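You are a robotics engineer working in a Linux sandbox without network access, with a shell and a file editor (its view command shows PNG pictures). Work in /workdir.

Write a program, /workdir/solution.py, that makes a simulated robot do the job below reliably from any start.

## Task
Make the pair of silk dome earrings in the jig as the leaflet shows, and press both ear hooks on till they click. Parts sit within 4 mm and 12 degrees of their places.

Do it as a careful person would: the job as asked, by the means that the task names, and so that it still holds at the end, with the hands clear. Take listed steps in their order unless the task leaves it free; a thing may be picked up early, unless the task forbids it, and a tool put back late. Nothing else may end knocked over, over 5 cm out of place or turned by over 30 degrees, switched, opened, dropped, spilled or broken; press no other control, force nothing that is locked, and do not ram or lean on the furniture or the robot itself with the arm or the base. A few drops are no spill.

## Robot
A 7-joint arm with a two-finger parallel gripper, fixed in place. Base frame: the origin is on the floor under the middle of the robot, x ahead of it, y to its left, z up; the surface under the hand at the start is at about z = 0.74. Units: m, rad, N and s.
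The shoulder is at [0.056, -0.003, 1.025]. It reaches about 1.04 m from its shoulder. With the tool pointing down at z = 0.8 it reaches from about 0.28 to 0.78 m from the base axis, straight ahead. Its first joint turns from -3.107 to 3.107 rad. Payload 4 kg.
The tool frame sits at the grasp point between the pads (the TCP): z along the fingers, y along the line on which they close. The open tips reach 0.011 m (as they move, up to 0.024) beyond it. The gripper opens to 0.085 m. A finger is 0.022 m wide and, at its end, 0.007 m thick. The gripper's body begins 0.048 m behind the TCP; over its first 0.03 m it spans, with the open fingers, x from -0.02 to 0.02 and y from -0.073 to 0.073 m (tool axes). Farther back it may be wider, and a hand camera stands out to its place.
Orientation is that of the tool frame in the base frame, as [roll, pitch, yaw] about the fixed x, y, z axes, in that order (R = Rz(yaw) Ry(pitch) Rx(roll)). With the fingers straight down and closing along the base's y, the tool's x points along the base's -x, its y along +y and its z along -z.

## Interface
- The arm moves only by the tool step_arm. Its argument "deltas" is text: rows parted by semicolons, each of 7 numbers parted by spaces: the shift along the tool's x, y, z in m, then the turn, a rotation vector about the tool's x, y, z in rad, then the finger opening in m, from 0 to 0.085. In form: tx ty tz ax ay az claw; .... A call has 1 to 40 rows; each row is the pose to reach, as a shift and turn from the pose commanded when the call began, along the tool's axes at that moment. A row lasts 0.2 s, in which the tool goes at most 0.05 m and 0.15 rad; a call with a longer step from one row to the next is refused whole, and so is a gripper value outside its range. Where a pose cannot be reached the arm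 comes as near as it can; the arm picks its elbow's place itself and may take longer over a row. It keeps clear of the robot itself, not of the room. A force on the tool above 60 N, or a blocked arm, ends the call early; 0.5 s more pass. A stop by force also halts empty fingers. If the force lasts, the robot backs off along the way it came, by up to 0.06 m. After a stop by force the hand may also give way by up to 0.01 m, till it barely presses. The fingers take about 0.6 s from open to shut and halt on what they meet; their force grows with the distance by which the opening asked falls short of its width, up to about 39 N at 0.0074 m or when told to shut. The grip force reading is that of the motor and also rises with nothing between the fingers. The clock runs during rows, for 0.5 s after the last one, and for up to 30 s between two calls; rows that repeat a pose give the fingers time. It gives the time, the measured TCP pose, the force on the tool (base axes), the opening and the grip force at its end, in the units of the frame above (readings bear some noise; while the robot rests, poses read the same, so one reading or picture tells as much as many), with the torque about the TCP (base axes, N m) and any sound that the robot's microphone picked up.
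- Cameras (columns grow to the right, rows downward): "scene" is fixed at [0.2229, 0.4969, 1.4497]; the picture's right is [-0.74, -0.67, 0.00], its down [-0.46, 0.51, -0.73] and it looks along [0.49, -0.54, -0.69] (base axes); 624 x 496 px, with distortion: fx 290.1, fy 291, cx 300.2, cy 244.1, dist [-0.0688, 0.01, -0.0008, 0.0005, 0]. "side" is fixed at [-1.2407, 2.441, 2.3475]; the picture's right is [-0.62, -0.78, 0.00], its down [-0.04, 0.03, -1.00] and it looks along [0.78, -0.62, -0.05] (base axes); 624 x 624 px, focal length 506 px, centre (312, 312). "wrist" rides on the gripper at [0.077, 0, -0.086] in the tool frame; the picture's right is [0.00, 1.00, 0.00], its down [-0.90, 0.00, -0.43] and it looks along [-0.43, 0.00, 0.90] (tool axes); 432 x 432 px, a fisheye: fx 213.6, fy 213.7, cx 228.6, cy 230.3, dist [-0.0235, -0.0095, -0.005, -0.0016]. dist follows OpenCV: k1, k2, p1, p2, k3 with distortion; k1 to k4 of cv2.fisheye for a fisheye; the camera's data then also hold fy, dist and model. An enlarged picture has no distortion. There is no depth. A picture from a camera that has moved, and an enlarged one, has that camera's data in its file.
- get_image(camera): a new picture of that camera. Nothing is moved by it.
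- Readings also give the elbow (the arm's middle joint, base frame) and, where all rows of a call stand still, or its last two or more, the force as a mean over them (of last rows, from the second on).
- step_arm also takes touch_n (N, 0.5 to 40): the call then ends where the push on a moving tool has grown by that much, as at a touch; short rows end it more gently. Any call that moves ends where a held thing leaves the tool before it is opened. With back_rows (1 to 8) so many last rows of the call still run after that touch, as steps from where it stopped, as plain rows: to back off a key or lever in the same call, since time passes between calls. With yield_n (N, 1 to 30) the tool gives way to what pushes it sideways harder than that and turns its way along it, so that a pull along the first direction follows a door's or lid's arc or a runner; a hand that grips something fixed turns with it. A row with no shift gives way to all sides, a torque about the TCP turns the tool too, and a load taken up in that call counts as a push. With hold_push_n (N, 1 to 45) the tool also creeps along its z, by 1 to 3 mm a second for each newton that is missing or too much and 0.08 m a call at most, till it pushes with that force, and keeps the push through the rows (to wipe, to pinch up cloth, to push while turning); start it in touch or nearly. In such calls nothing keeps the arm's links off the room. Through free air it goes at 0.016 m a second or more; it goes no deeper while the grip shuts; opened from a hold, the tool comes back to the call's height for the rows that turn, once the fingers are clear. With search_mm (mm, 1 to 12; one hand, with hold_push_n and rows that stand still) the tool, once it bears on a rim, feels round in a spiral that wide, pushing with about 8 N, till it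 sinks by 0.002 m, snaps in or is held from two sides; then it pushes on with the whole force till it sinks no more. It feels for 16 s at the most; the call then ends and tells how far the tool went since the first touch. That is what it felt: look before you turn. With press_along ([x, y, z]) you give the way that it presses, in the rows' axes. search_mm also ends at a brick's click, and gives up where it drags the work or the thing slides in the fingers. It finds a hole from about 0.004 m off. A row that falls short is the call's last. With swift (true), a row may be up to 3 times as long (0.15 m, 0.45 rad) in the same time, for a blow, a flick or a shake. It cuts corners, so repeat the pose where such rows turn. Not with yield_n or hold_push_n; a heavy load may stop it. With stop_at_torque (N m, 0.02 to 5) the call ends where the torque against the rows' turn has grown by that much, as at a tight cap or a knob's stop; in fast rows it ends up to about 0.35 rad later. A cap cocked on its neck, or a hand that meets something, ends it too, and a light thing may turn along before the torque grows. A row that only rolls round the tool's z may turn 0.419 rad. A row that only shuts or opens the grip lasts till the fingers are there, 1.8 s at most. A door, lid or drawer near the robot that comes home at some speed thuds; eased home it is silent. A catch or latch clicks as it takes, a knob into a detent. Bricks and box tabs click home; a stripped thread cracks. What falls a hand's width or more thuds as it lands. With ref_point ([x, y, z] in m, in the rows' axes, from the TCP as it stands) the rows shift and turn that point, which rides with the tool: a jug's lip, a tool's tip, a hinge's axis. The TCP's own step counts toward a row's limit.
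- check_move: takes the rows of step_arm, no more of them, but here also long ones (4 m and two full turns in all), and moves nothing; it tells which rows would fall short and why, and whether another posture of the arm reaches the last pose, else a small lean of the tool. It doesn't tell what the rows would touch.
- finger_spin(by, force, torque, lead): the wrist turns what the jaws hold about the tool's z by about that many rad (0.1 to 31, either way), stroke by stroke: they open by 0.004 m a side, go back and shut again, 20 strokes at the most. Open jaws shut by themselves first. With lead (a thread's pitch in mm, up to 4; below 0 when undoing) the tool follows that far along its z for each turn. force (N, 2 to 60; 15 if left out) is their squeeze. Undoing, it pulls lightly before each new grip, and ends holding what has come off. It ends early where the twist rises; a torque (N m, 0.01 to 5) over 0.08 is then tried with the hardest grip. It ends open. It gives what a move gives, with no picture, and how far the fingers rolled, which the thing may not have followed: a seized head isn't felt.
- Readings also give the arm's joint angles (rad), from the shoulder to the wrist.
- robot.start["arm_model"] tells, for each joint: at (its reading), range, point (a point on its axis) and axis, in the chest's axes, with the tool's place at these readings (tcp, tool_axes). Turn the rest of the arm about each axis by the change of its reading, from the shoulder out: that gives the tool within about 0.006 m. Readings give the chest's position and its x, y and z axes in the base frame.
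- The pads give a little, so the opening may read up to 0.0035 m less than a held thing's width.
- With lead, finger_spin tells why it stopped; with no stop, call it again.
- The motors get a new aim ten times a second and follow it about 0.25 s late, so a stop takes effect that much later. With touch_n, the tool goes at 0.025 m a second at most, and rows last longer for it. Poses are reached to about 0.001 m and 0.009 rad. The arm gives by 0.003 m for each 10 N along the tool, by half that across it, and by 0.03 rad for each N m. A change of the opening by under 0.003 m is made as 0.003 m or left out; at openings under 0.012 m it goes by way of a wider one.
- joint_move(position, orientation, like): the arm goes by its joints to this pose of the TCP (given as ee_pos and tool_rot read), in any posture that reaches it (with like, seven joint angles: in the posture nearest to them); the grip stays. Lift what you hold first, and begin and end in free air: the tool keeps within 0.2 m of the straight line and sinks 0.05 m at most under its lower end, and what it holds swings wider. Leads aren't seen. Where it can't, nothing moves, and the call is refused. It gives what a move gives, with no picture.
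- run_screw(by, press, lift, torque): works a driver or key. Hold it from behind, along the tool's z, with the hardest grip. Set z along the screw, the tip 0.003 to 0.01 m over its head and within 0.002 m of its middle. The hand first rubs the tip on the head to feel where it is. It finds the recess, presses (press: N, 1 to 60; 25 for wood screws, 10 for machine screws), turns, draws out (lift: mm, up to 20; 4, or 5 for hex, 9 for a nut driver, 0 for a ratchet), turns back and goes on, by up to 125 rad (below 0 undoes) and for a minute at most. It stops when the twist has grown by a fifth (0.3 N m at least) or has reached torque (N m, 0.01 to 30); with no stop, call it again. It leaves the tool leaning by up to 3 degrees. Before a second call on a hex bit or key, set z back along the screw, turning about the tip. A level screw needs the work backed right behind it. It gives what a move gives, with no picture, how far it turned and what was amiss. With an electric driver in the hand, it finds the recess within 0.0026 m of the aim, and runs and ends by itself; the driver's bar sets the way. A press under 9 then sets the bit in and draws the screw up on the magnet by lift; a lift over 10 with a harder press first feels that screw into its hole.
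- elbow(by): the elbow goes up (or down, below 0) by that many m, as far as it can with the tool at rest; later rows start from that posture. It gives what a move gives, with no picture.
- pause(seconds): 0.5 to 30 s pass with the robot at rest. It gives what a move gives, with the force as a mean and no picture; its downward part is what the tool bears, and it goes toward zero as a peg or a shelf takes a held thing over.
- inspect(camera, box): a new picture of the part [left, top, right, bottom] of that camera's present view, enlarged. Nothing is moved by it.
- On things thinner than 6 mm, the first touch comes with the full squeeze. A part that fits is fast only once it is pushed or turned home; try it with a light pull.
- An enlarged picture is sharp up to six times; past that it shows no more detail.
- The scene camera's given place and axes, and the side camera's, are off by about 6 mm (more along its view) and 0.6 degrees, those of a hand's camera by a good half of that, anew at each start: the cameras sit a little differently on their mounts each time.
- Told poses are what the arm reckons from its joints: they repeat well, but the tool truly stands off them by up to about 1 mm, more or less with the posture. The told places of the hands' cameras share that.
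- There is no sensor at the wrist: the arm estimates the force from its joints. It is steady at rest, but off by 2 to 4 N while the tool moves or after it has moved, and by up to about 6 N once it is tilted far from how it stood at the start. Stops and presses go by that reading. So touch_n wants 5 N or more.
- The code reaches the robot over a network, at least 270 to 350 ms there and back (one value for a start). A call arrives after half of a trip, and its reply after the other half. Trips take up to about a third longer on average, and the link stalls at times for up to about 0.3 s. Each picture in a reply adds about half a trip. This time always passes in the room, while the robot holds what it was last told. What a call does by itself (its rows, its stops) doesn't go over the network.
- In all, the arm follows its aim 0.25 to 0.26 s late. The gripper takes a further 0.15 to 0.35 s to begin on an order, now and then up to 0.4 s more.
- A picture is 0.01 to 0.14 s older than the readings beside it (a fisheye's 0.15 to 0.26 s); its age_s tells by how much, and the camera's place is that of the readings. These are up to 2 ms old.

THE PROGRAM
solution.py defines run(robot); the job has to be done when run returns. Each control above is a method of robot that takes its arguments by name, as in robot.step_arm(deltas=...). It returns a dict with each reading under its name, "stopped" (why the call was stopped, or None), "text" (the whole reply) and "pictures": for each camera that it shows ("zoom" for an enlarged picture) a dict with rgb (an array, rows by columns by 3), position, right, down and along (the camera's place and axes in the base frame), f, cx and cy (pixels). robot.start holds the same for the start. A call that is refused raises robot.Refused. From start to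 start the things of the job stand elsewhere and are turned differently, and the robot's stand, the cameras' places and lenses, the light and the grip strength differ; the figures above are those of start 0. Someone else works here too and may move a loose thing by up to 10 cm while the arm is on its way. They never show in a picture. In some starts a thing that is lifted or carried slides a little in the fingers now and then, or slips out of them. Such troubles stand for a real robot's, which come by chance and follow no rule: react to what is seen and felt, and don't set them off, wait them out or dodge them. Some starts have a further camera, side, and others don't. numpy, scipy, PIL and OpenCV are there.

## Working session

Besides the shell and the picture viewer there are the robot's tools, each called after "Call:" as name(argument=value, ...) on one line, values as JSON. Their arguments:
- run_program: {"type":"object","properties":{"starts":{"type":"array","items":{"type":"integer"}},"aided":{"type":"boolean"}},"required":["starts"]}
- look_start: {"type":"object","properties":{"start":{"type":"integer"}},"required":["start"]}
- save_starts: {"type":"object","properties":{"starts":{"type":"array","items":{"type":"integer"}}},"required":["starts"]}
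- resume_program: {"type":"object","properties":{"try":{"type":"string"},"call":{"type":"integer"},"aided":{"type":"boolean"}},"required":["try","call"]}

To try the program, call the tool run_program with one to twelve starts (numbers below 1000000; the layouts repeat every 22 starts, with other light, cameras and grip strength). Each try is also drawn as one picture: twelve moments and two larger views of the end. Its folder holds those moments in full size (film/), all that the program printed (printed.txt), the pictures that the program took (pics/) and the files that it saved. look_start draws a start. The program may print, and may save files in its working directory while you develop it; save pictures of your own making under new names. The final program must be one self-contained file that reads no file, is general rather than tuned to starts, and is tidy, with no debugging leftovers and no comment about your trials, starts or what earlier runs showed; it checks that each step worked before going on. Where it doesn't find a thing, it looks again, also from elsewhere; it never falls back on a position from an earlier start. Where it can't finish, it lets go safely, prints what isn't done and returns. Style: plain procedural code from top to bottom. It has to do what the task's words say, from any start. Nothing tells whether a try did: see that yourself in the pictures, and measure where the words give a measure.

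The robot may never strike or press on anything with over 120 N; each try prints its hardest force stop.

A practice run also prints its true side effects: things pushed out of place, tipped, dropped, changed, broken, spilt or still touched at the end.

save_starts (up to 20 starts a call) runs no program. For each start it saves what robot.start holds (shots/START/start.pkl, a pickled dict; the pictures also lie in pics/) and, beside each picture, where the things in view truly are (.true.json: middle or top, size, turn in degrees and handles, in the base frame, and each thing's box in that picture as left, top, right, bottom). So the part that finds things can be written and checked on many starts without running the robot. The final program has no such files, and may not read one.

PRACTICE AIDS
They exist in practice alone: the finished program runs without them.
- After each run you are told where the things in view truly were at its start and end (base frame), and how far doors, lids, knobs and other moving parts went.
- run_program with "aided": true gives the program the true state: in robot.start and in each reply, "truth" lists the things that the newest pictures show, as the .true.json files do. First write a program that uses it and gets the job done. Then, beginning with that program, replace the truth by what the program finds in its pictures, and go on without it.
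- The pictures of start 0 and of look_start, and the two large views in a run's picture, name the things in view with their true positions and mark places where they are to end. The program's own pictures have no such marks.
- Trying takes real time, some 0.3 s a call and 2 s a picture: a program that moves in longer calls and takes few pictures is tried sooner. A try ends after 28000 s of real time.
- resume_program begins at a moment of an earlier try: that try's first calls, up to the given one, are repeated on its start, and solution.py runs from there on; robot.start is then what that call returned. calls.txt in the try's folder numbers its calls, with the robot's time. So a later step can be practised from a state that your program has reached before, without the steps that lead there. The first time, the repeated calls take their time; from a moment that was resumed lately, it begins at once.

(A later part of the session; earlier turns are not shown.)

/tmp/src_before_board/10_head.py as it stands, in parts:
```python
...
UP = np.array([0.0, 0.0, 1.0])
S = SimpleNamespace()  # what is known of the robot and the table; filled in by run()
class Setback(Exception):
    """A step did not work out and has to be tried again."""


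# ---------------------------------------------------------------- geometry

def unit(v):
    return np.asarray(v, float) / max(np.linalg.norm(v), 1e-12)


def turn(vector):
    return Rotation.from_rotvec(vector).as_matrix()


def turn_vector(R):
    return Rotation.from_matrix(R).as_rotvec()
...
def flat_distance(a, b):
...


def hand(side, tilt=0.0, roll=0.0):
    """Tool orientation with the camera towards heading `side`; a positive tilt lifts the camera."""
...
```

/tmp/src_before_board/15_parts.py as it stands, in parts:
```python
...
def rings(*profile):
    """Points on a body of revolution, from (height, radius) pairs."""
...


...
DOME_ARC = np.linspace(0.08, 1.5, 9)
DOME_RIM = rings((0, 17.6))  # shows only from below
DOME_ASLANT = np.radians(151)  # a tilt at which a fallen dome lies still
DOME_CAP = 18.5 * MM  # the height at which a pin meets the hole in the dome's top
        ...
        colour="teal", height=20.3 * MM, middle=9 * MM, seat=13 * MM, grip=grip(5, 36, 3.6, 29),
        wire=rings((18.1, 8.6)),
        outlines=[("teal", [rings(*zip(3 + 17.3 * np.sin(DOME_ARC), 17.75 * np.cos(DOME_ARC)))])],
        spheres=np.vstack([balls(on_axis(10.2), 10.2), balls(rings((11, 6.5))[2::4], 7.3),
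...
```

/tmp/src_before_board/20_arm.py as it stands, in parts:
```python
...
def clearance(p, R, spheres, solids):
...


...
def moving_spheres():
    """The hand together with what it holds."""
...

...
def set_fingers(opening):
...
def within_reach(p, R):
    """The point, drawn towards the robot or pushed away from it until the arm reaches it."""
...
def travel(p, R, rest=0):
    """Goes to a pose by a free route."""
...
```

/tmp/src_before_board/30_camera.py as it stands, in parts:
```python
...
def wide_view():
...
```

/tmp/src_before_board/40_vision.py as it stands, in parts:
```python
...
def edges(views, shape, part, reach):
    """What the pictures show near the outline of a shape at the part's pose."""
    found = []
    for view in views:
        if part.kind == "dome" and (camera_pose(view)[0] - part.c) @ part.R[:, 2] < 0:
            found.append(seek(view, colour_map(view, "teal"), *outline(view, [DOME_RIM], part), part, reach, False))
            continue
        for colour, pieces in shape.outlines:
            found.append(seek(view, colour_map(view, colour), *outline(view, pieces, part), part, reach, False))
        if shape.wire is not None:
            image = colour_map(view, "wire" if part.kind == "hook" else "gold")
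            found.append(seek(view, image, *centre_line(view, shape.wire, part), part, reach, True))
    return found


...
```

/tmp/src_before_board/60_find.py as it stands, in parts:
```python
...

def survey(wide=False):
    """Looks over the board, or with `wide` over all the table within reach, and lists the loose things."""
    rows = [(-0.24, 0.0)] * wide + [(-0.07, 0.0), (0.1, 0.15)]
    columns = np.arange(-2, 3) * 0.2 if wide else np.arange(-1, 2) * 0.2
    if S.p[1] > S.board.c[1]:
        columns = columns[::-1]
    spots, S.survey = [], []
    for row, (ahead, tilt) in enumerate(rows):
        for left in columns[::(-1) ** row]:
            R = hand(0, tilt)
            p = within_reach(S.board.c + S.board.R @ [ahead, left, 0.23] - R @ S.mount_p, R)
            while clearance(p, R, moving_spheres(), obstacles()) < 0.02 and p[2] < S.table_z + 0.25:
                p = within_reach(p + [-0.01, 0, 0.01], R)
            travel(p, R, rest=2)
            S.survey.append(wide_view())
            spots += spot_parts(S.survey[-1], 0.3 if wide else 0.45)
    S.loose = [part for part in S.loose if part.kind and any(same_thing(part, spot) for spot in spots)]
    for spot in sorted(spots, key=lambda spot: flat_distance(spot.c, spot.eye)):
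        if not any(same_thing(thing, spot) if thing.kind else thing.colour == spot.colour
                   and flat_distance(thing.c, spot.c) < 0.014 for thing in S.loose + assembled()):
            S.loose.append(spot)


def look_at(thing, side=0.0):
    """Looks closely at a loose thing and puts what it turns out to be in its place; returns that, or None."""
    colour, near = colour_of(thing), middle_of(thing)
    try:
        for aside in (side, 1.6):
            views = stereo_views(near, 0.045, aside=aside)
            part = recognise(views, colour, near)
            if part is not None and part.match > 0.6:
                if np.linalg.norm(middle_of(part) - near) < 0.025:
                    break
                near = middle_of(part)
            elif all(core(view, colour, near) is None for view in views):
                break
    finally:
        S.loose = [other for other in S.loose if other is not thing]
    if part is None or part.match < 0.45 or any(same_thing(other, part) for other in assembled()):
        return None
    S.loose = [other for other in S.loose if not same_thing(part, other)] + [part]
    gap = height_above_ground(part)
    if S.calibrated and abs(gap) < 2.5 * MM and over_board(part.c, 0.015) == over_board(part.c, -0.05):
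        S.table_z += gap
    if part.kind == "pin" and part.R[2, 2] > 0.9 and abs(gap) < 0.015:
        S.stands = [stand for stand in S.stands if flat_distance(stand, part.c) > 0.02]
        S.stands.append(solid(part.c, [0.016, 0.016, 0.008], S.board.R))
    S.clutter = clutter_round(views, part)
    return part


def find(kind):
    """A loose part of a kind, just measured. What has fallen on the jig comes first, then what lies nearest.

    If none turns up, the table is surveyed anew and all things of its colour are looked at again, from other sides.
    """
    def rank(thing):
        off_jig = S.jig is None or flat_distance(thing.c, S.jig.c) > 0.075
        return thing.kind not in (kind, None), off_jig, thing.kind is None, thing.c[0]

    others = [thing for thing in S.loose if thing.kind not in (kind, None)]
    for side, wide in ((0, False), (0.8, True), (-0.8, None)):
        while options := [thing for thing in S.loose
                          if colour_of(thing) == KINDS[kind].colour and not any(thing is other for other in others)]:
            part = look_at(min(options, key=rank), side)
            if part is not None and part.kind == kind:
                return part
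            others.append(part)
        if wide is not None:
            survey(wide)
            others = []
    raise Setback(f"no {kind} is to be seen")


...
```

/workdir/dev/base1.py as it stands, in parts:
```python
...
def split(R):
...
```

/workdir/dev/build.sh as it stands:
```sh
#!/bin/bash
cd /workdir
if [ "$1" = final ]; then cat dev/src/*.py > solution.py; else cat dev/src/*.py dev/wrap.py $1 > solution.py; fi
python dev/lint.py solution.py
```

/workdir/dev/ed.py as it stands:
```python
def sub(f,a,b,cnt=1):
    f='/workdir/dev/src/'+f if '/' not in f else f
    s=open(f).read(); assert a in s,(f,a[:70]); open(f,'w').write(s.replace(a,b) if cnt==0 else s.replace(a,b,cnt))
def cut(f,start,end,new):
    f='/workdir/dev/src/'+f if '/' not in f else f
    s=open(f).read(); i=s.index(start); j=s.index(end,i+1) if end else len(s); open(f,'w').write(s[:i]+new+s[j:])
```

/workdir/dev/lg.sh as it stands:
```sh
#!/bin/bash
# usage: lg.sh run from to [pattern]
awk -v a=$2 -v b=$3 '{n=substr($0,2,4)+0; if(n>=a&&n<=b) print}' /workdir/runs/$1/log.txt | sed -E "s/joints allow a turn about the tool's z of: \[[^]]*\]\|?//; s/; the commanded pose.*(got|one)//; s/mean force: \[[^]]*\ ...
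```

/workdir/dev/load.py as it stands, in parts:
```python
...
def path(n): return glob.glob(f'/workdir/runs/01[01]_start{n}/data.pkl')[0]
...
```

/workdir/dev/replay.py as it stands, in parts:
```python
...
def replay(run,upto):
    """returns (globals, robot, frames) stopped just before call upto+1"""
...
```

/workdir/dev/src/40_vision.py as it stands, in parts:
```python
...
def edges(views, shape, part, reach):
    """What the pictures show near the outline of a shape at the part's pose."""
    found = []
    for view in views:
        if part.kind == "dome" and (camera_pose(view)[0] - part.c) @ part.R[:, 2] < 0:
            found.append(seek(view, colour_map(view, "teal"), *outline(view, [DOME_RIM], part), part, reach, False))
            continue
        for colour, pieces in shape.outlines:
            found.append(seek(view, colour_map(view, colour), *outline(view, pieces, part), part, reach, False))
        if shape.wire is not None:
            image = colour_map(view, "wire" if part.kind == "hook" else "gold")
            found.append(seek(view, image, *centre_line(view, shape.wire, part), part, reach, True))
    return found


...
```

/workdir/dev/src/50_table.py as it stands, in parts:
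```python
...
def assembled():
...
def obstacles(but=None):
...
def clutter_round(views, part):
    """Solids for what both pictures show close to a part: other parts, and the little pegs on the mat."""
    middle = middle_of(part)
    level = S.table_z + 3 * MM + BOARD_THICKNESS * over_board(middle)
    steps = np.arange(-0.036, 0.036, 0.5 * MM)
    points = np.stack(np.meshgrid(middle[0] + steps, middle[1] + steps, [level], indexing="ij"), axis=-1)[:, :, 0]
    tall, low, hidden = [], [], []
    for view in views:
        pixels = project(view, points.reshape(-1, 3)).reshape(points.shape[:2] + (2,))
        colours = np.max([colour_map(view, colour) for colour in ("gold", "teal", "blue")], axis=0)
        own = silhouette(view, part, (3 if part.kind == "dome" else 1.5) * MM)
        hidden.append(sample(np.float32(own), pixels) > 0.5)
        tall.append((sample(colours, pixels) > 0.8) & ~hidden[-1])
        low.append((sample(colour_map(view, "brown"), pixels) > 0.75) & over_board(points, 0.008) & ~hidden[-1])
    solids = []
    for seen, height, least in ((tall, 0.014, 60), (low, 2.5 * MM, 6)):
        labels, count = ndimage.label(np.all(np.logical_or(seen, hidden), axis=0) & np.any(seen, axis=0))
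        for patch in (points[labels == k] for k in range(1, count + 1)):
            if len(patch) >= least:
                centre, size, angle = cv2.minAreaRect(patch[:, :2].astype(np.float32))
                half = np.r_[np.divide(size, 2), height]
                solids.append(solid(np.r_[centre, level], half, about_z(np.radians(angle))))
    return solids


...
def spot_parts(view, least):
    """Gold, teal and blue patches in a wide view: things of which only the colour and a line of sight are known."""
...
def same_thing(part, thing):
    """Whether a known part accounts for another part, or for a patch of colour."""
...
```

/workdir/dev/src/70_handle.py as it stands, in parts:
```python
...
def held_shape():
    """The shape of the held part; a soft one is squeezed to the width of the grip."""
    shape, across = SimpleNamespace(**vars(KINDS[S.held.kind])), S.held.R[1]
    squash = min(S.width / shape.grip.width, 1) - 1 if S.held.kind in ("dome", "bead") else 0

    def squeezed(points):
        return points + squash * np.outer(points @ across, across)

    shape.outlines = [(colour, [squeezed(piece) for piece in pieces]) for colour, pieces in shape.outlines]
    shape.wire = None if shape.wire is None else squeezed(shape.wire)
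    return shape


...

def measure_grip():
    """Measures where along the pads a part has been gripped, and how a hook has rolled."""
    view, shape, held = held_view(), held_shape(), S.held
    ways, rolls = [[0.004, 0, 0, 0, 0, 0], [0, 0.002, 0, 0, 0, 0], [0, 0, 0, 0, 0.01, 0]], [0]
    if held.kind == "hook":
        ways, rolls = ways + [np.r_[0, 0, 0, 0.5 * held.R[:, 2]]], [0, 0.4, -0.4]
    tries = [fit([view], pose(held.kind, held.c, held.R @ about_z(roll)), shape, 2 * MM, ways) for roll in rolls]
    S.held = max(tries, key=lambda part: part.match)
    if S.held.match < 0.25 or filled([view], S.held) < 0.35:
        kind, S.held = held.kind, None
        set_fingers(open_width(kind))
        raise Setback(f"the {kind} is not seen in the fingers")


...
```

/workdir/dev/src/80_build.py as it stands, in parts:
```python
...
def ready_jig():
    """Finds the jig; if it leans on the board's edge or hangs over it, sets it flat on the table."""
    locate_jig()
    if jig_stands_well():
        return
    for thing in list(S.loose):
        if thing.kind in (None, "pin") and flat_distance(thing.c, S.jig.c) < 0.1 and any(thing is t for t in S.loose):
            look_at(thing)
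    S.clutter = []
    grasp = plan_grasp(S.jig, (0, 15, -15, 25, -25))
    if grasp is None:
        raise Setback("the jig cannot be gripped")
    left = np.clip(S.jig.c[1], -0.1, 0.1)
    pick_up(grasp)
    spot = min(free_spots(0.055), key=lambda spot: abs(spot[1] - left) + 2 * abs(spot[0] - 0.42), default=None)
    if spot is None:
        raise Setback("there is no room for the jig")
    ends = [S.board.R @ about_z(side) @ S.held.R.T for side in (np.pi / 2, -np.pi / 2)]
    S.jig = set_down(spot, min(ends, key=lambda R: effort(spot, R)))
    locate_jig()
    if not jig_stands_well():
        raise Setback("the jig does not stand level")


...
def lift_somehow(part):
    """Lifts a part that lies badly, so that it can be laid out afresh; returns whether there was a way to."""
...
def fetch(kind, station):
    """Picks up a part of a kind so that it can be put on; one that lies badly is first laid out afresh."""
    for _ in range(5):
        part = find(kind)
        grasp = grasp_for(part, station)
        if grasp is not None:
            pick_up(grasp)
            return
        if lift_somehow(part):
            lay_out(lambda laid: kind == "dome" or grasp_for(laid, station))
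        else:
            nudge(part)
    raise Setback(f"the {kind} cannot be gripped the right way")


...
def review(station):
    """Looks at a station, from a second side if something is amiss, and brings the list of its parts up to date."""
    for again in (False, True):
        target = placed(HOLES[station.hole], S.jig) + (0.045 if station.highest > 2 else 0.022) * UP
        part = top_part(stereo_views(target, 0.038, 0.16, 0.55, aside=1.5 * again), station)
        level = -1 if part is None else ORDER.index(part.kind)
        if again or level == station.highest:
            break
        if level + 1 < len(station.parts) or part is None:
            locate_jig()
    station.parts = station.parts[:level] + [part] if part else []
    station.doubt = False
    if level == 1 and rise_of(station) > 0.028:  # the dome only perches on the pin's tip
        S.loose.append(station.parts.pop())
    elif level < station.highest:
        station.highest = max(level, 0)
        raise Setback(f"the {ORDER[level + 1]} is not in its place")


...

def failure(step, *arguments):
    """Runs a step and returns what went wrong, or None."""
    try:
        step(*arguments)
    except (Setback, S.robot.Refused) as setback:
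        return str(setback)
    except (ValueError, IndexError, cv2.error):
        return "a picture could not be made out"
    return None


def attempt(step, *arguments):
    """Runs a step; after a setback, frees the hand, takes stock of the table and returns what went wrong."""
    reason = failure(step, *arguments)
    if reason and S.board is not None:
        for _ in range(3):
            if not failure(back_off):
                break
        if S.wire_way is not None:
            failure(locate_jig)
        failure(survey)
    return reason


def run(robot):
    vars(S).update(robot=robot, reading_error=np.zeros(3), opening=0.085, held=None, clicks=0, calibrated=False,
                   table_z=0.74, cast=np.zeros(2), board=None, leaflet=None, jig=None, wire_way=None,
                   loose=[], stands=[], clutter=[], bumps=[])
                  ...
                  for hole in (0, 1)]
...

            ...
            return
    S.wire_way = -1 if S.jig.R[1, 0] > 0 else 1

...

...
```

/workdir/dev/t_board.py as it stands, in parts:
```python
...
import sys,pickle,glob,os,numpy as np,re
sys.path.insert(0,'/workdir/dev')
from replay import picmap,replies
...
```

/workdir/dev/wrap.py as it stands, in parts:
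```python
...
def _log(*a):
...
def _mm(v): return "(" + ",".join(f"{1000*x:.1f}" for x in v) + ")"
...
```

View /tmp/a.png

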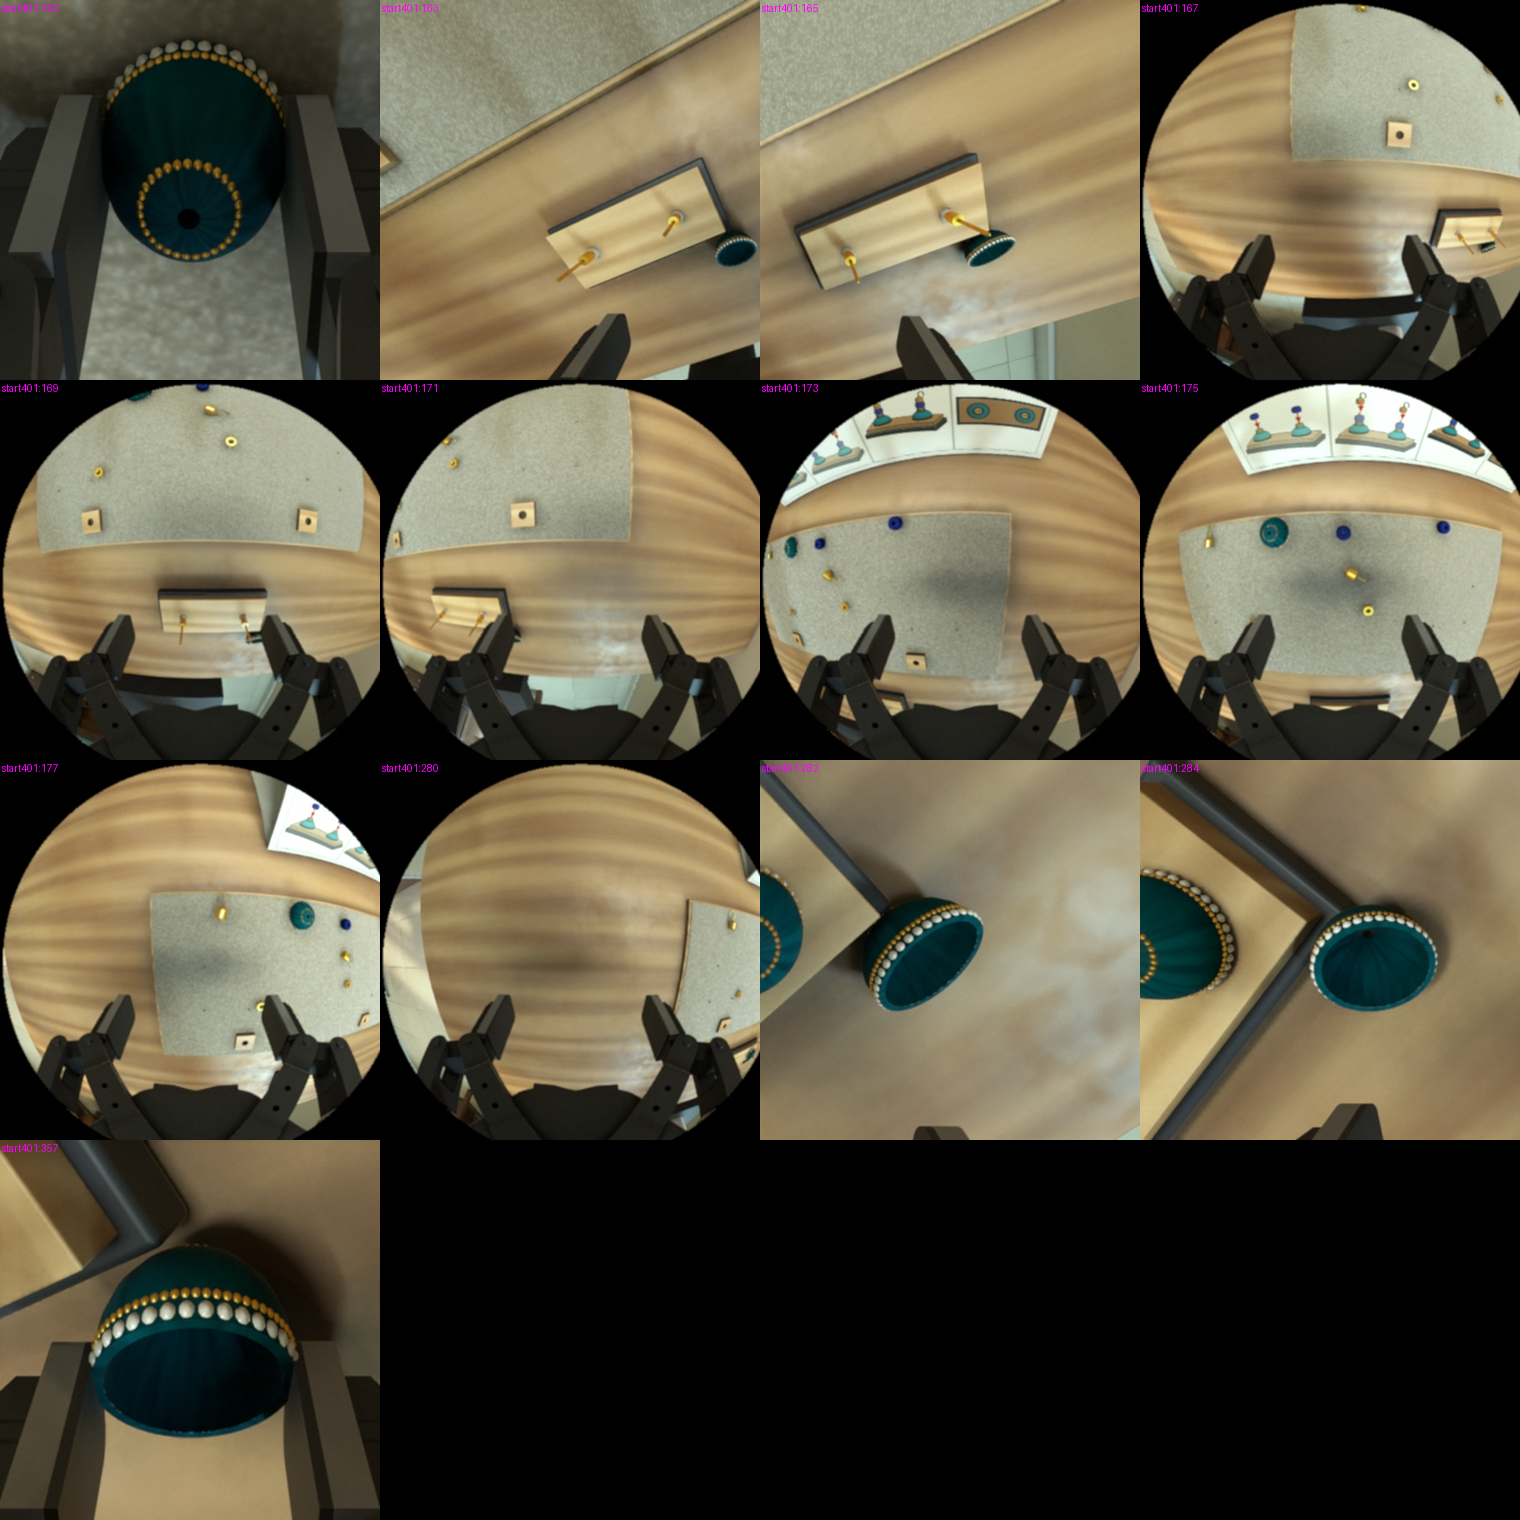

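```bash
cd /workdir && cat > /tmp/t5.py <<'E'
import sys; sys.path.insert(0,'/workdir/dev')
from replay import *
import cv2
G,rb,fr=replay('034_start401',357)
f=fr['measure_grip']; view,shape,held=f['view'],f['shape'],f['held']; S=G['S']
print([G['_fmt'](t) for t in f['tries']],G['filled']([view],f['tries'][0]))
im=np.ascontiguousarray(view.rgb[...,::-1]*1.5).clip(0,255).astype(np.uint8)
sq=S.width/0.036-1; across=held.R[1]
rim=G['DOME_RIM']; rim2=rim+sq*np.outer(rim@across,across)
for pts,col in ((rim,(0,0,255)),(rim2,(0,255,255))):
    for p in G['project'](view,G['placed'](pts,held)): cv2.circle(im,tuple(int(v) for v in p),2,col,-1)
for name,r in (('plain',rim),('squeezed',rim2)):
    G['DOME_RIM']=r
    for ways in (f['ways'],[[0.004,0,0,0,0,0],[0,.002,0,0,0,0],[0,0,0,0,.2,0]]):
        print(name,G['_fmt'](G['fit']([view],held,shape,.002,ways)))
cv2.imwrite('/tmp/a.png',np.hstack([im,np.repeat(np.uint8(255*G['colour_map'](view,'teal'))[...,None],3,2)]))
E
python /tmp/t5.py
```

```text
['dome(5.9,1.7,16.7) tilt29.0 ax0 x136 m0.24'] 0.6647365284481401
plain dome(5.9,1.7,16.7) tilt29.0 ax0 x136 m0.24
plain dome(5.9,2.5,16.4) tilt25.5 ax0 x136 m0.44
squeezed dome(6.1,0.2,16.5) tilt26.8 ax0 x136 m0.56
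squeezed dome(6.1,0.1,16.4) tilt25.6 ax0 x136 m0.71
```

View /tmp/a.png

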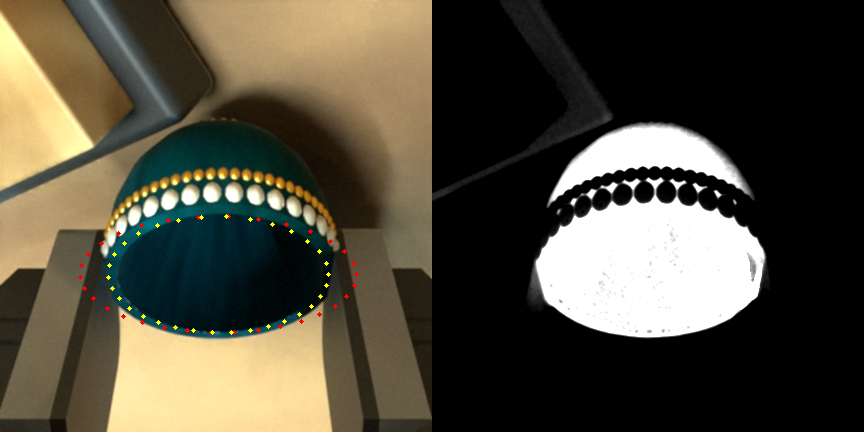

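```bash
cd /workdir && F='find_hole|step_arm|locate_jig|survey|seen_on_pin|measure_pin|look_in_hand|back_off|review\(|take_hold|set_down\('; W=170 dev/lg.sh 034_start411 165 400 | grep -v -E "$F" | head -50; echo; W=170 dev/lg.sh 034_start404 76 260 | grep -v -E "$F" | head -50
```

```text
171 measure_grip() -> None (-0.3,0.2,25.2) slant-0.0 m0.84 w30.4 room dome(720.3,179.7,751.4) tilt0.8 ax-2 x-176 
174 put_on(st1[1])
206 !! review: Setback the dome is not in its place
224 fetch(dome, st1[1])
228 look_at -> dome(722.2,179.8,751.9) tilt0.5 ax19 x-175 m0.92 table 0.7408 clutter 0 
228 plan_grasp -> grasp p(722.4,179.8,775.9) lean1 side4 held(0.0,-0.0,24.0) slant0 cost0.05  
238 measure_grip() -> None (-3.6,-0.2,25.1) slant0.3 m0.63 w32.0 room dome(718.5,180.2,752.1) tilt0.5 ax12 x-175 
244 put_on(st1[1])
275 !! review: Setback the dome is not in its place
293 fetch(dome, st1[1])
343 look_at -> dome(456.7,5.7,769.2) tilt20.3 ax82 x179 m0.87 table 0.7408 clutter 2 cpu1.7
343 plan_grasp -> grasp p(457.8,13.9,791.7) lean20 side82 held(-0.0,-0.0,24.0) slant-0 cost0.80  cpu2.1
353 measure_grip() -> None (0.4,0.2,24.2) slant-0.4 m0.65 w32.0 room dome(457.9,6.6,768.7) tilt19.8 ax83 x179 
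358 put_on(st1[1])
373 => review -> None dome(465.6,55.9,765.3) tilt4.4 ax-65 x-90 m0.93 rise 0.1 
373 fetch(spacer, st0[2])
377 look_at -> spacer(759.2,-1.3,751.3) tilt0.0 ax0 x0 m0.87 table 0.7403 clutter 1 
377 plan_grasp -> grasp p(759.2,-1.3,776.6) lean0 side-75 held(0.0,0.0,25.4) slant0 cost0.15  
385 measure_grip() -> None (0.1,0.1,25.2) slant0.0 m0.70 w14.0 room spacer(759.0,-1.4,751.1) tilt0.1 ax66 x-0 
388 put_on(st0[2])

78 put_on(st0[0])
84 !! put_on: Setback the pin slipped out
114 !! review: Setback the pin is not in its place
132 fetch(pin, st0[0])
136 look_at -> pin(550.2,-109.4,749.7) tilt0.1 ax-45 x-24 m0.96 table 0.7387 clutter 4 
136 plan_grasp -> grasp p(550.3,-109.4,792.8) lean0 side-0 held(-0.0,0.0,43.1) slant0 cost0.01  
144 measure_grip() -> None (-0.6,0.0,42.6) slant0.2 m0.80 w8.2 room pin(550.2,-109.5,750.1) tilt0.4 ax-89 x-24 
147 put_on(st0[0])
162 => review -> None pin(416.7,8.7,751.3) tilt0.0 ax-159 x7 m0.94 rise 1.1 
162 fetch(pin, st1[0])
166 look_at -> spacer(610.4,-100.5,750.4) tilt0.0 ax0 x0 m0.82 table 0.7394 clutter 1 cpu1.0
170 look_at -> spacer(697.4,2.5,750.2) tilt0.0 ax0 x0 m0.87 table 0.7392 clutter 0 
174 look_at -> hook(728.9,153.6,756.0) tilt88.5 ax-84 x5 m0.88 table 0.7389 clutter 0 
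178 look_at -> hook(777.7,-142.6,745.4) tilt90.9 ax128 x41 m0.88 table 0.7389 clutter 0 
195 look_at -> spacer(610.6,-100.3,750.5) tilt0.0 ax0 x0 m0.86 table 0.7395 clutter 1 cpu1.1
199 look_at -> spacer(697.6,2.4,750.2) tilt0.0 ax0 x0 m0.88 table 0.7392 clutter 0 cpu1.2
203 look_at -> hook(728.9,153.7,755.8) tilt88.9 ax-84 x5 m0.93 table 0.7386 clutter 0 cpu1.1
207 look_at -> hook(778.1,-142.5,745.4) tilt89.7 ax129 x38 m0.88 table 0.7386 clutter 0 
241 look_at -> pin(409.5,-67.4,742.2) tilt65.2 ax81 x86 m0.73 table 0.7396 clutter 0 cpu1.1
241 plan_grasp -> None  
241 plan_grasp -> grasp p(413.0,-46.5,770.5) lean5 side81 held(-18.5,-0.0,30.1) slant60 cost0.53  
249 measure_grip() -> None (-18.8,-0.5,30.0) slant59.8 m0.48 w8.8 room pin(408.6,-67.2,741.8) tilt65.1 ax80 x86 
252 lay_out(fn)
252 plan_grasp -> None  cpu2.2
252 plan_grasp -> None  cpu2.2
252 plan_grasp -> None  cpu2.0
252 plan_grasp -> None  cpu2.7
252 plan_grasp -> None  cpu2.7
252 plan_grasp -> None  cpu2.6
252 plan_grasp -> None  cpu2.7
252 plan_grasp -> None  cpu2.8
252 plan_grasp -> None  cpu2.9
252 plan_grasp -> None  cpu1.5
256 => set_down -> pin(427.2,-133.9,741.8) tilt65.2 ax80 x86  
260 look_at -> None table 0.7396 clutter 0 
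```

```bash
cd /workdir && F='find_hole|step_arm|locate_jig|survey|seen_on_pin|measure_pin|look_in_hand|back_off|review\(|take_hold|set_down\('; W=150 dev/lg.sh 034_start405 205 700 | grep -E '!!|look_at|nudge|lay_out|pinch|fetch' | head -40; echo; W=170 dev/lg.sh 034_start403 118 155 | grep -E 'look_at|!!'; cat runs/03[234]*/log.txt | grep 'measure_grip() ->' | sed -E 's/.* m([0-9.]+) w([0-9.]+) room ([a-z]+).*/\3 \1 \2/' | python -c "
import sys,numpy as np,collections
d=collections.defaultdict(list)
for l in sys.stdin: k,m,w=l.split(); d[k].append((float(m),float(w)))
for k,v in d.items(): print(k,len(v),np.percentile(v,[0,10,50,100],axis=0).T.round(2).tolist())"
```

```text
212 !! sight_seat: Setback the spacer slipped out
238 !! review: Setback the spacer is not in its place
256 fetch(spacer, st0[2])
260 look_at -> spacer(760.8,11.6,751.1) tilt0.0 ax0 x0 m0.84 table 0.7401 clutter 1 cpu1.1
286 fetch(spacer, st1[2])
290 look_at -> hook(784.8,54.0,756.8) tilt89.4 ax-167 x-77 m0.92 table 0.7395 clutter 0 cpu1.0
307 look_at -> hook(668.2,-97.6,756.9) tilt89.8 ax-104 x-14 m0.93 table 0.7396 clutter 0 cpu1.1
311 look_at -> hook(784.3,54.0,756.8) tilt90.3 ax-167 x-77 m0.90 table 0.7395 clutter 0 cpu1.2
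345 look_at -> spacer(422.6,-204.3,739.9) tilt0.0 ax0 x0 m0.77 table 0.7399 clutter 0 cpu1.2
373 fetch(bead, st0[3])
377 look_at -> None table 0.7399 clutter 0 
381 look_at -> bead(700.6,-181.5,750.9) tilt0.0 ax0 x0 m0.96 table 0.7399 clutter 0 
407 fetch(bead, st1[3])
411 look_at -> bead(739.6,-31.4,751.0) tilt0.0 ax0 x0 m0.96 table 0.7400 clutter 0 
437 fetch(hook, st0[4])
441 look_at -> hook(668.1,-97.7,756.7) tilt87.4 ax-103 x-14 m0.92 table 0.7397 clutter 0 
469 fetch(hook, st1[4])
473 look_at -> hook(784.6,53.9,756.8) tilt89.9 ax-167 x-77 m0.94 table 0.7395 clutter 0 
484 lay_out(fn)
492 look_at -> hook(493.3,79.9,745.7) tilt90.1 ax-77 x13 m0.95 table 0.7394 clutter 0 
561 !! sight_seat: Setback the hook slipped out
587 !! review: Setback the hook is not in its place
605 fetch(hook, st1[4])
651 look_at -> hook(344.4,-136.7,745.1) tilt89.9 ax-56 x34 m0.91 table 0.7388 clutter 0 

121 look_at -> dome(703.2,-170.6,751.1) tilt0.5 ax1 x-84 m0.95 table 0.7400 clutter 0 
130 !! measure_grip: Setback the dome is not seen in the fingers
152 look_at -> dome(758.8,124.3,751.4) tilt0.4 ax6 x4 m0.90 table 0.7403 clutter 0 
pin 78 [[0.42, 0.55, 0.68, 0.85], [7.4, 7.6, 8.0, 8.8]]
dome 76 [[0.43, 0.62, 0.74, 0.88], [27.9, 29.6, 30.4, 33.7]]
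spacer 72 [[0.61, 0.65, 0.75, 0.9], [13.1, 13.2, 13.6, 14.1]]
bead 75 [[0.61, 0.64, 0.7, 0.88], [15.1, 15.5, 16.0, 17.6]]
hook 103 [[0.44, 0.62, 0.71, 0.85], [12.7, 12.7, 12.8, 13.6]]
```

```bash
cd /workdir && for r in runs/02[15]_* runs/03[234]_*; do grep -A1 'survey(True)' $r/log.txt | grep '=> survey' | head -2 | python -c "
import sys,re
for l in sys.stdin:
    s=[(k,round(float(x)),round(float(y))) for k,x,y in re.findall(r'(gold|teal|blue)\((-?[\d.]+),(-?[\d.]+)',l) if float(x)<500]
    print('$r'[5:],l[1:5],s)"; done
```

```text
032_start220  211 [('gold', 409, -63), ('gold', 406, -28)]
032_start258  217 [('gold', 409, -141), ('gold', 385, -132), ('gold', 427, 424), ('gold', 438, 544), ('gold', 336, 332), ('gold', 338, 540), ('gold', 342, 345), ('gold', 412, -126), ('gold', 337, 358), ('gold', 336, 378), ('gold', 432, 405)]
032_start293  366 []
032_start293  426 []
034_start401  280 [('teal', 368, -164), ('blue', 372, -168), ('gold', 370, -136), ('gold', 373, -192)]
034_start401  344 [('teal', 368, -164), ('blue', 372, -166), ('gold', 373, -190)]
034_start404  237 [('gold', 418, -22), ('gold', 414, -44), ('gold', 418, 94)]
034_start405  341 [('gold', 424, -200), ('blue', 460, -141)]
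034_start405  647 [('gold', 355, -141), ('blue', 458, -140)]
034_start411  335 [('teal', 458, 6), ('teal', 456, 28)]
```

```bash
cd /workdir && python - <<'E'
import sys; sys.path.insert(0,'dev')
from ed import *
sub('15_parts.py','DOME_RIM = rings((0, 17.6))  # shows only from below\n','')
sub('15_parts.py','        wire=rings((18.1, 8.6)),\n','        wire=rings((18.1, 8.6)), rim=rings((0, 17.6)),  # the rim shows only from below\n')
sub('40_vision.py','[DOME_RIM]','[shape.rim]')
sub('70_handle.py','''    shape.wire = None if shape.wire is None else squeezed(shape.wire)
''','''    if S.held.kind == "dome":
        shape.wire, shape.rim = squeezed(shape.wire), squeezed(shape.rim)
''')
cut('60_find.py','def survey(','def look_at','''def survey(wide=False):
    """Looks over the jig and the board, or with `wide` over all the table within reach, and lists the loose things."""
    rows = [(-0.24, 0.0)] * wide + [(-0.07, 0.0), (0.1, 0.15)]
    columns = np.arange(-2, 3) * 0.2 if wide else np.arange(-1, 2) * 0.2
    if S.p[1] > S.board.c[1]:
        columns = columns[::-1]
    stops = [(S.jig.c, 0.0)] if S.jig_ready else []
    stops += [(S.board.c + S.board.R @ [ahead, left, 0], tilt)
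              for row, (ahead, tilt) in enumerate(rows) for left in columns[::(-1) ** row]]
    spots, S.survey = [], []
    for place, tilt in stops:
        R = hand(0, tilt)
        p = within_reach(place + 0.23 * UP - R @ S.mount_p, R)
        while clearance(p, R, moving_spheres(), obstacles()) < 0.02 and p[2] < S.table_z + 0.25:
            p = within_reach(p + [-0.01, 0, 0.01], R)
        travel(p, R, rest=2)
        S.survey.append(wide_view())
        spots += spot_parts(S.survey[-1], 0.3 if wide else 0.45)
    S.loose = [part for part in S.loose if part.kind and any(same_thing(part, spot) for spot in spots)]
    for spot in sorted(spots, key=lambda spot: flat_distance(spot.c, spot.eye)):
        if not any(same_thing(thing, spot) if thing.kind else thing.colour == spot.colour
                   and flat_distance(thing.c, spot.c) < 0.014 for thing in S.loose + assembled()):
            S.loose.append(spot)
    if S.jig_ready:
        look_round(S.jig.c, 0.1)


''')
sub('60_find.py','def find(kind):','''def look_round(point, radius, kinds=(None,)):
    """Looks closely at the things near a point that are only known by colour; returns whether there were any."""
    near = [thing for thing in S.loose if thing.kind in kinds and flat_distance(thing.c, point) < radius]
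    for thing in near:
        if any(thing is other for other in S.loose):
            failure(look_at, thing)
    S.clutter = []
    return bool(near)


def find(kind):''')
sub('60_find.py','''    near = [thing for thing in S.loose if thing.kind in kinds and flat_distance(thing.c, point) < radius]
    for thing in near:
        if any(thing is other for other in S.loose):
            failure(look_at, thing)
    S.clutter = []
''','''    near = [thing for thing in S.loose if thing.kind in kinds and flat_distance(thing.c, point) < radius]
    for thing in near:
        if any(thing is other for other in S.loose):
            failure(look_at, thing)
        S.clutter = []
''')
sub('80_build.py','''    for thing in list(S.loose):
        if thing.kind in (None, "pin") and flat_distance(thing.c, S.jig.c) < 0.1 and any(thing is t for t in S.loose):
            look_at(thing)
    S.clutter = []
''','''    S.clutter = []
    look_round(S.jig.c, 0.1, (None, "pin"))
''')
sub('80_build.py','''    for _ in range(5):
        part = find(kind)''','''    for _ in range(6):
        part = find(kind)''')
sub('80_build.py','''        if lift_somehow(part):
''','''        if look_round(part.c, 0.06):
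            continue
        if lift_somehow(part):
''')
cut('80_build.py','def failure(','def attempt','')
sub('10_head.py','''    """A step did not work out and has to be tried again."""

''','''    """A step did not work out and has to be tried again."""


def failure(step, *arguments):
    """Runs a step and returns what went wrong, or None."""
    try:
        step(*arguments)
    except (Setback, S.robot.Refused) as setback:
        return str(setback)
    except (ValueError, IndexError, cv2.error):
        return "a picture could not be made out"
    return None

''')
sub('80_build.py','        if S.wire_way is not None:','        if S.jig_ready:')
sub('80_build.py','jig=None, wire_way=None,','jig=None, jig_ready=False,')
sub('80_build.py','    S.wire_way = -1 if S.jig.R[1, 0] > 0 else 1','    S.jig_ready, S.wire_way = True, -1 if S.jig.R[1, 0] > 0 else 1')
E
grep -n "S.clutter" dev/src/*.py; dev/build.sh dev/x_long.py; awk 'length>120' dev/src/*.py; cat dev/x_drop.py; cat dev/state.py dev/mkx.py
```

```text
dev/src/50_table.py:42:    solids = ground() + S.stands + S.clutter + S.bumps
dev/src/60_find.py:79:    S.clutter = clutter_round(views, part)
dev/src/60_find.py:89:        S.clutter = []
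dev/src/70_handle.py:228:    S.clutter, S.bumps = [], []
dev/src/80_build.py:16:    S.clutter = []
unused globals: []
dups set() lines 2048

# fault injection: drop some parts on the way to the jig
_MAXCALLS, _MAXSET = 1150, 16
_X = SimpleNamespace(done=set(), rng=None)
_put_on = put_on
def put_on(station):
    kind = S.held.kind
    if _X.rng is None:
        _X.rng = np.random.default_rng(int(abs(S.lens["f"] * 1e3 + S.mount_error[0] * 1e7)))
        _X.kinds = set(_X.rng.choice(["pin", "spacer", "bead", "hook"], 2, replace=False)) | {"dome"}
    if kind in _X.kinds and kind not in _X.done:
        _X.done.add(kind)
        f = _X.rng.uniform(0.1, 1.0)
        goal = placed(HOLES[station.hole], S.jig)
        p = np.r_[(1 - f) * S.p[:2] + f * goal[:2] + _X.rng.normal(0, 0.015, 2), S.table_z + _X.rng.uniform(0.11, 0.135) + 0.02 * (kind == "pin")]
        R = hand(heading(p) + _X.rng.uniform(-1, 1), 0.9 if kind == "dome" else _X.rng.uniform(0, 0.4))
        if kind == "dome":
            R = hand(heading(p) + _X.rng.choice([-1.5, 1.5]), 1.15); p[2] = S.table_z + 0.1
        try:
            travel(within_reach(p, R), R)
            _log("INJECT drop", kind, _mm(S.p))
            keep = S.opening; held, S.held = S.held, None
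            set_fingers(0.06); set_fingers(keep); S.held = held
        except Setback as e:
            _log("INJECT failed", e)
    return _put_on(station)
"""state.py RUN CALL -> dev/states/RUN_CALL.pkl : the program's state S after that call (by replay)"""
import sys,os,pickle; sys.path.insert(0,'/workdir/dev')
from replay import *
def dump(run,call):
    G,rb,fr=replay(run,call); S=G['S']; d=dict(vars(S))
    for k in ('robot','overview','survey'): d.pop(k,None)
    d['lens']=dict(d['lens'],rgb=np.zeros((432,432,0),np.uint8))
    os.makedirs('/workdir/dev/states',exist_ok=True)
    pickle.dump(d,open(f'/workdir/dev/states/{run}_{call}.pkl','wb'))
def current():
    import glob
    G={}; exec(compile(''.join(open(f).read() for f in sorted(glob.glob('/workdir/dev/src/*.py'))),'/workdir/dev/_built.py','exec'),G)
    open('/workdir/dev/_built.py','w').write(''.join(open(f).read() for f in sorted(glob.glob('/workdir/dev/src/*.py'))))
    return G
def restore(G,name):
    vars(G['S']).clear(); vars(G['S']).update(pickle.load(open(f'/workdir/dev/states/{name}.pkl','rb'))); return G['S']
if __name__=='__main__': dump(sys.argv[1],int(sys.argv[2]))
"""mkx.py STATE BODYFILE -> dev/x_state.py : extra file that restores S and runs body(robot)"""
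import sys,base64
d=base64.b64encode(open(f'/workdir/dev/states/{sys.argv[1]}.pkl','rb').read()).decode()
open('/workdir/dev/x_state.py','w').write(f'''
import base64 as _b64
_MAXCALLS,_MAXSET=300,4
{open(sys.argv[2]).read()}
def _run(robot):
    vars(S).update(_pk.loads(_b64.b64decode("{d}")), robot=robot)
    note(robot.start)
    body()
''')
```

```bash
cd /workdir && python - <<'E'
import sys; sys.path.insert(0,'dev')
from ed import *
sub('80_build.py','''    station.doubt = False
    if level == 1''','''    station.doubt = False
    S.loose = [thing for thing in S.loose if not any(same_thing(own, thing) for own in station.parts)]
    if level == 1''')
E
cat > dev/x_drop2.py <<'E'

# fault injection: let some parts fall close to the jig, at a viewpoint or while lining up
_MAXCALLS, _MAXSET = 1500, 18
_X = SimpleNamespace(rng=None, count={}, left=None)
_put_on, _travel = put_on, travel
def put_on(station):
    kind = S.held.kind
    if _X.rng is None:
        _X.rng = np.random.default_rng(int(abs(S.lens["f"] * 1e3 + S.mount_error[0] * 1e7)))
        _X.plan = {(k, int(_X.rng.integers(1, 3))) for k in ["pin", "dome"] + list(_X.rng.choice(["spacer", "bead", "hook"], 1))}
    _X.count[kind] = _X.count.get(kind, 0) + 1
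    _X.left = int(_X.rng.integers(1, 4)) if (kind, _X.count[kind]) in _X.plan else None
    try: return _put_on(station)
    finally: _X.left = None
def travel(p, R, rest=0):
    if _X.left is not None and S.held is not None:
        _X.left -= 1
        if _X.left == 0:
            _X.left = None
            f = _X.rng.uniform(0.6, 1.0)
            q = p + (1 - f) * unit((S.p - p) * [1, 1, 0]) * 0.08; q[2] = max(p[2], S.p[2] * (1 - f) + f * p[2])
            _travel(within_reach(q, R), R)
            _log("INJECT drop", S.held.kind, _mm(S.p))
            keep = S.opening; held, S.held = S.held, None
            set_fingers(S.width + 0.014); set_fingers(keep); S.held = held
    return _travel(p, R, rest)
E
dev/build.sh dev/x_drop2.py
```

```text
unused globals: []
dups {'put_on', 'travel'} lines 2074
```

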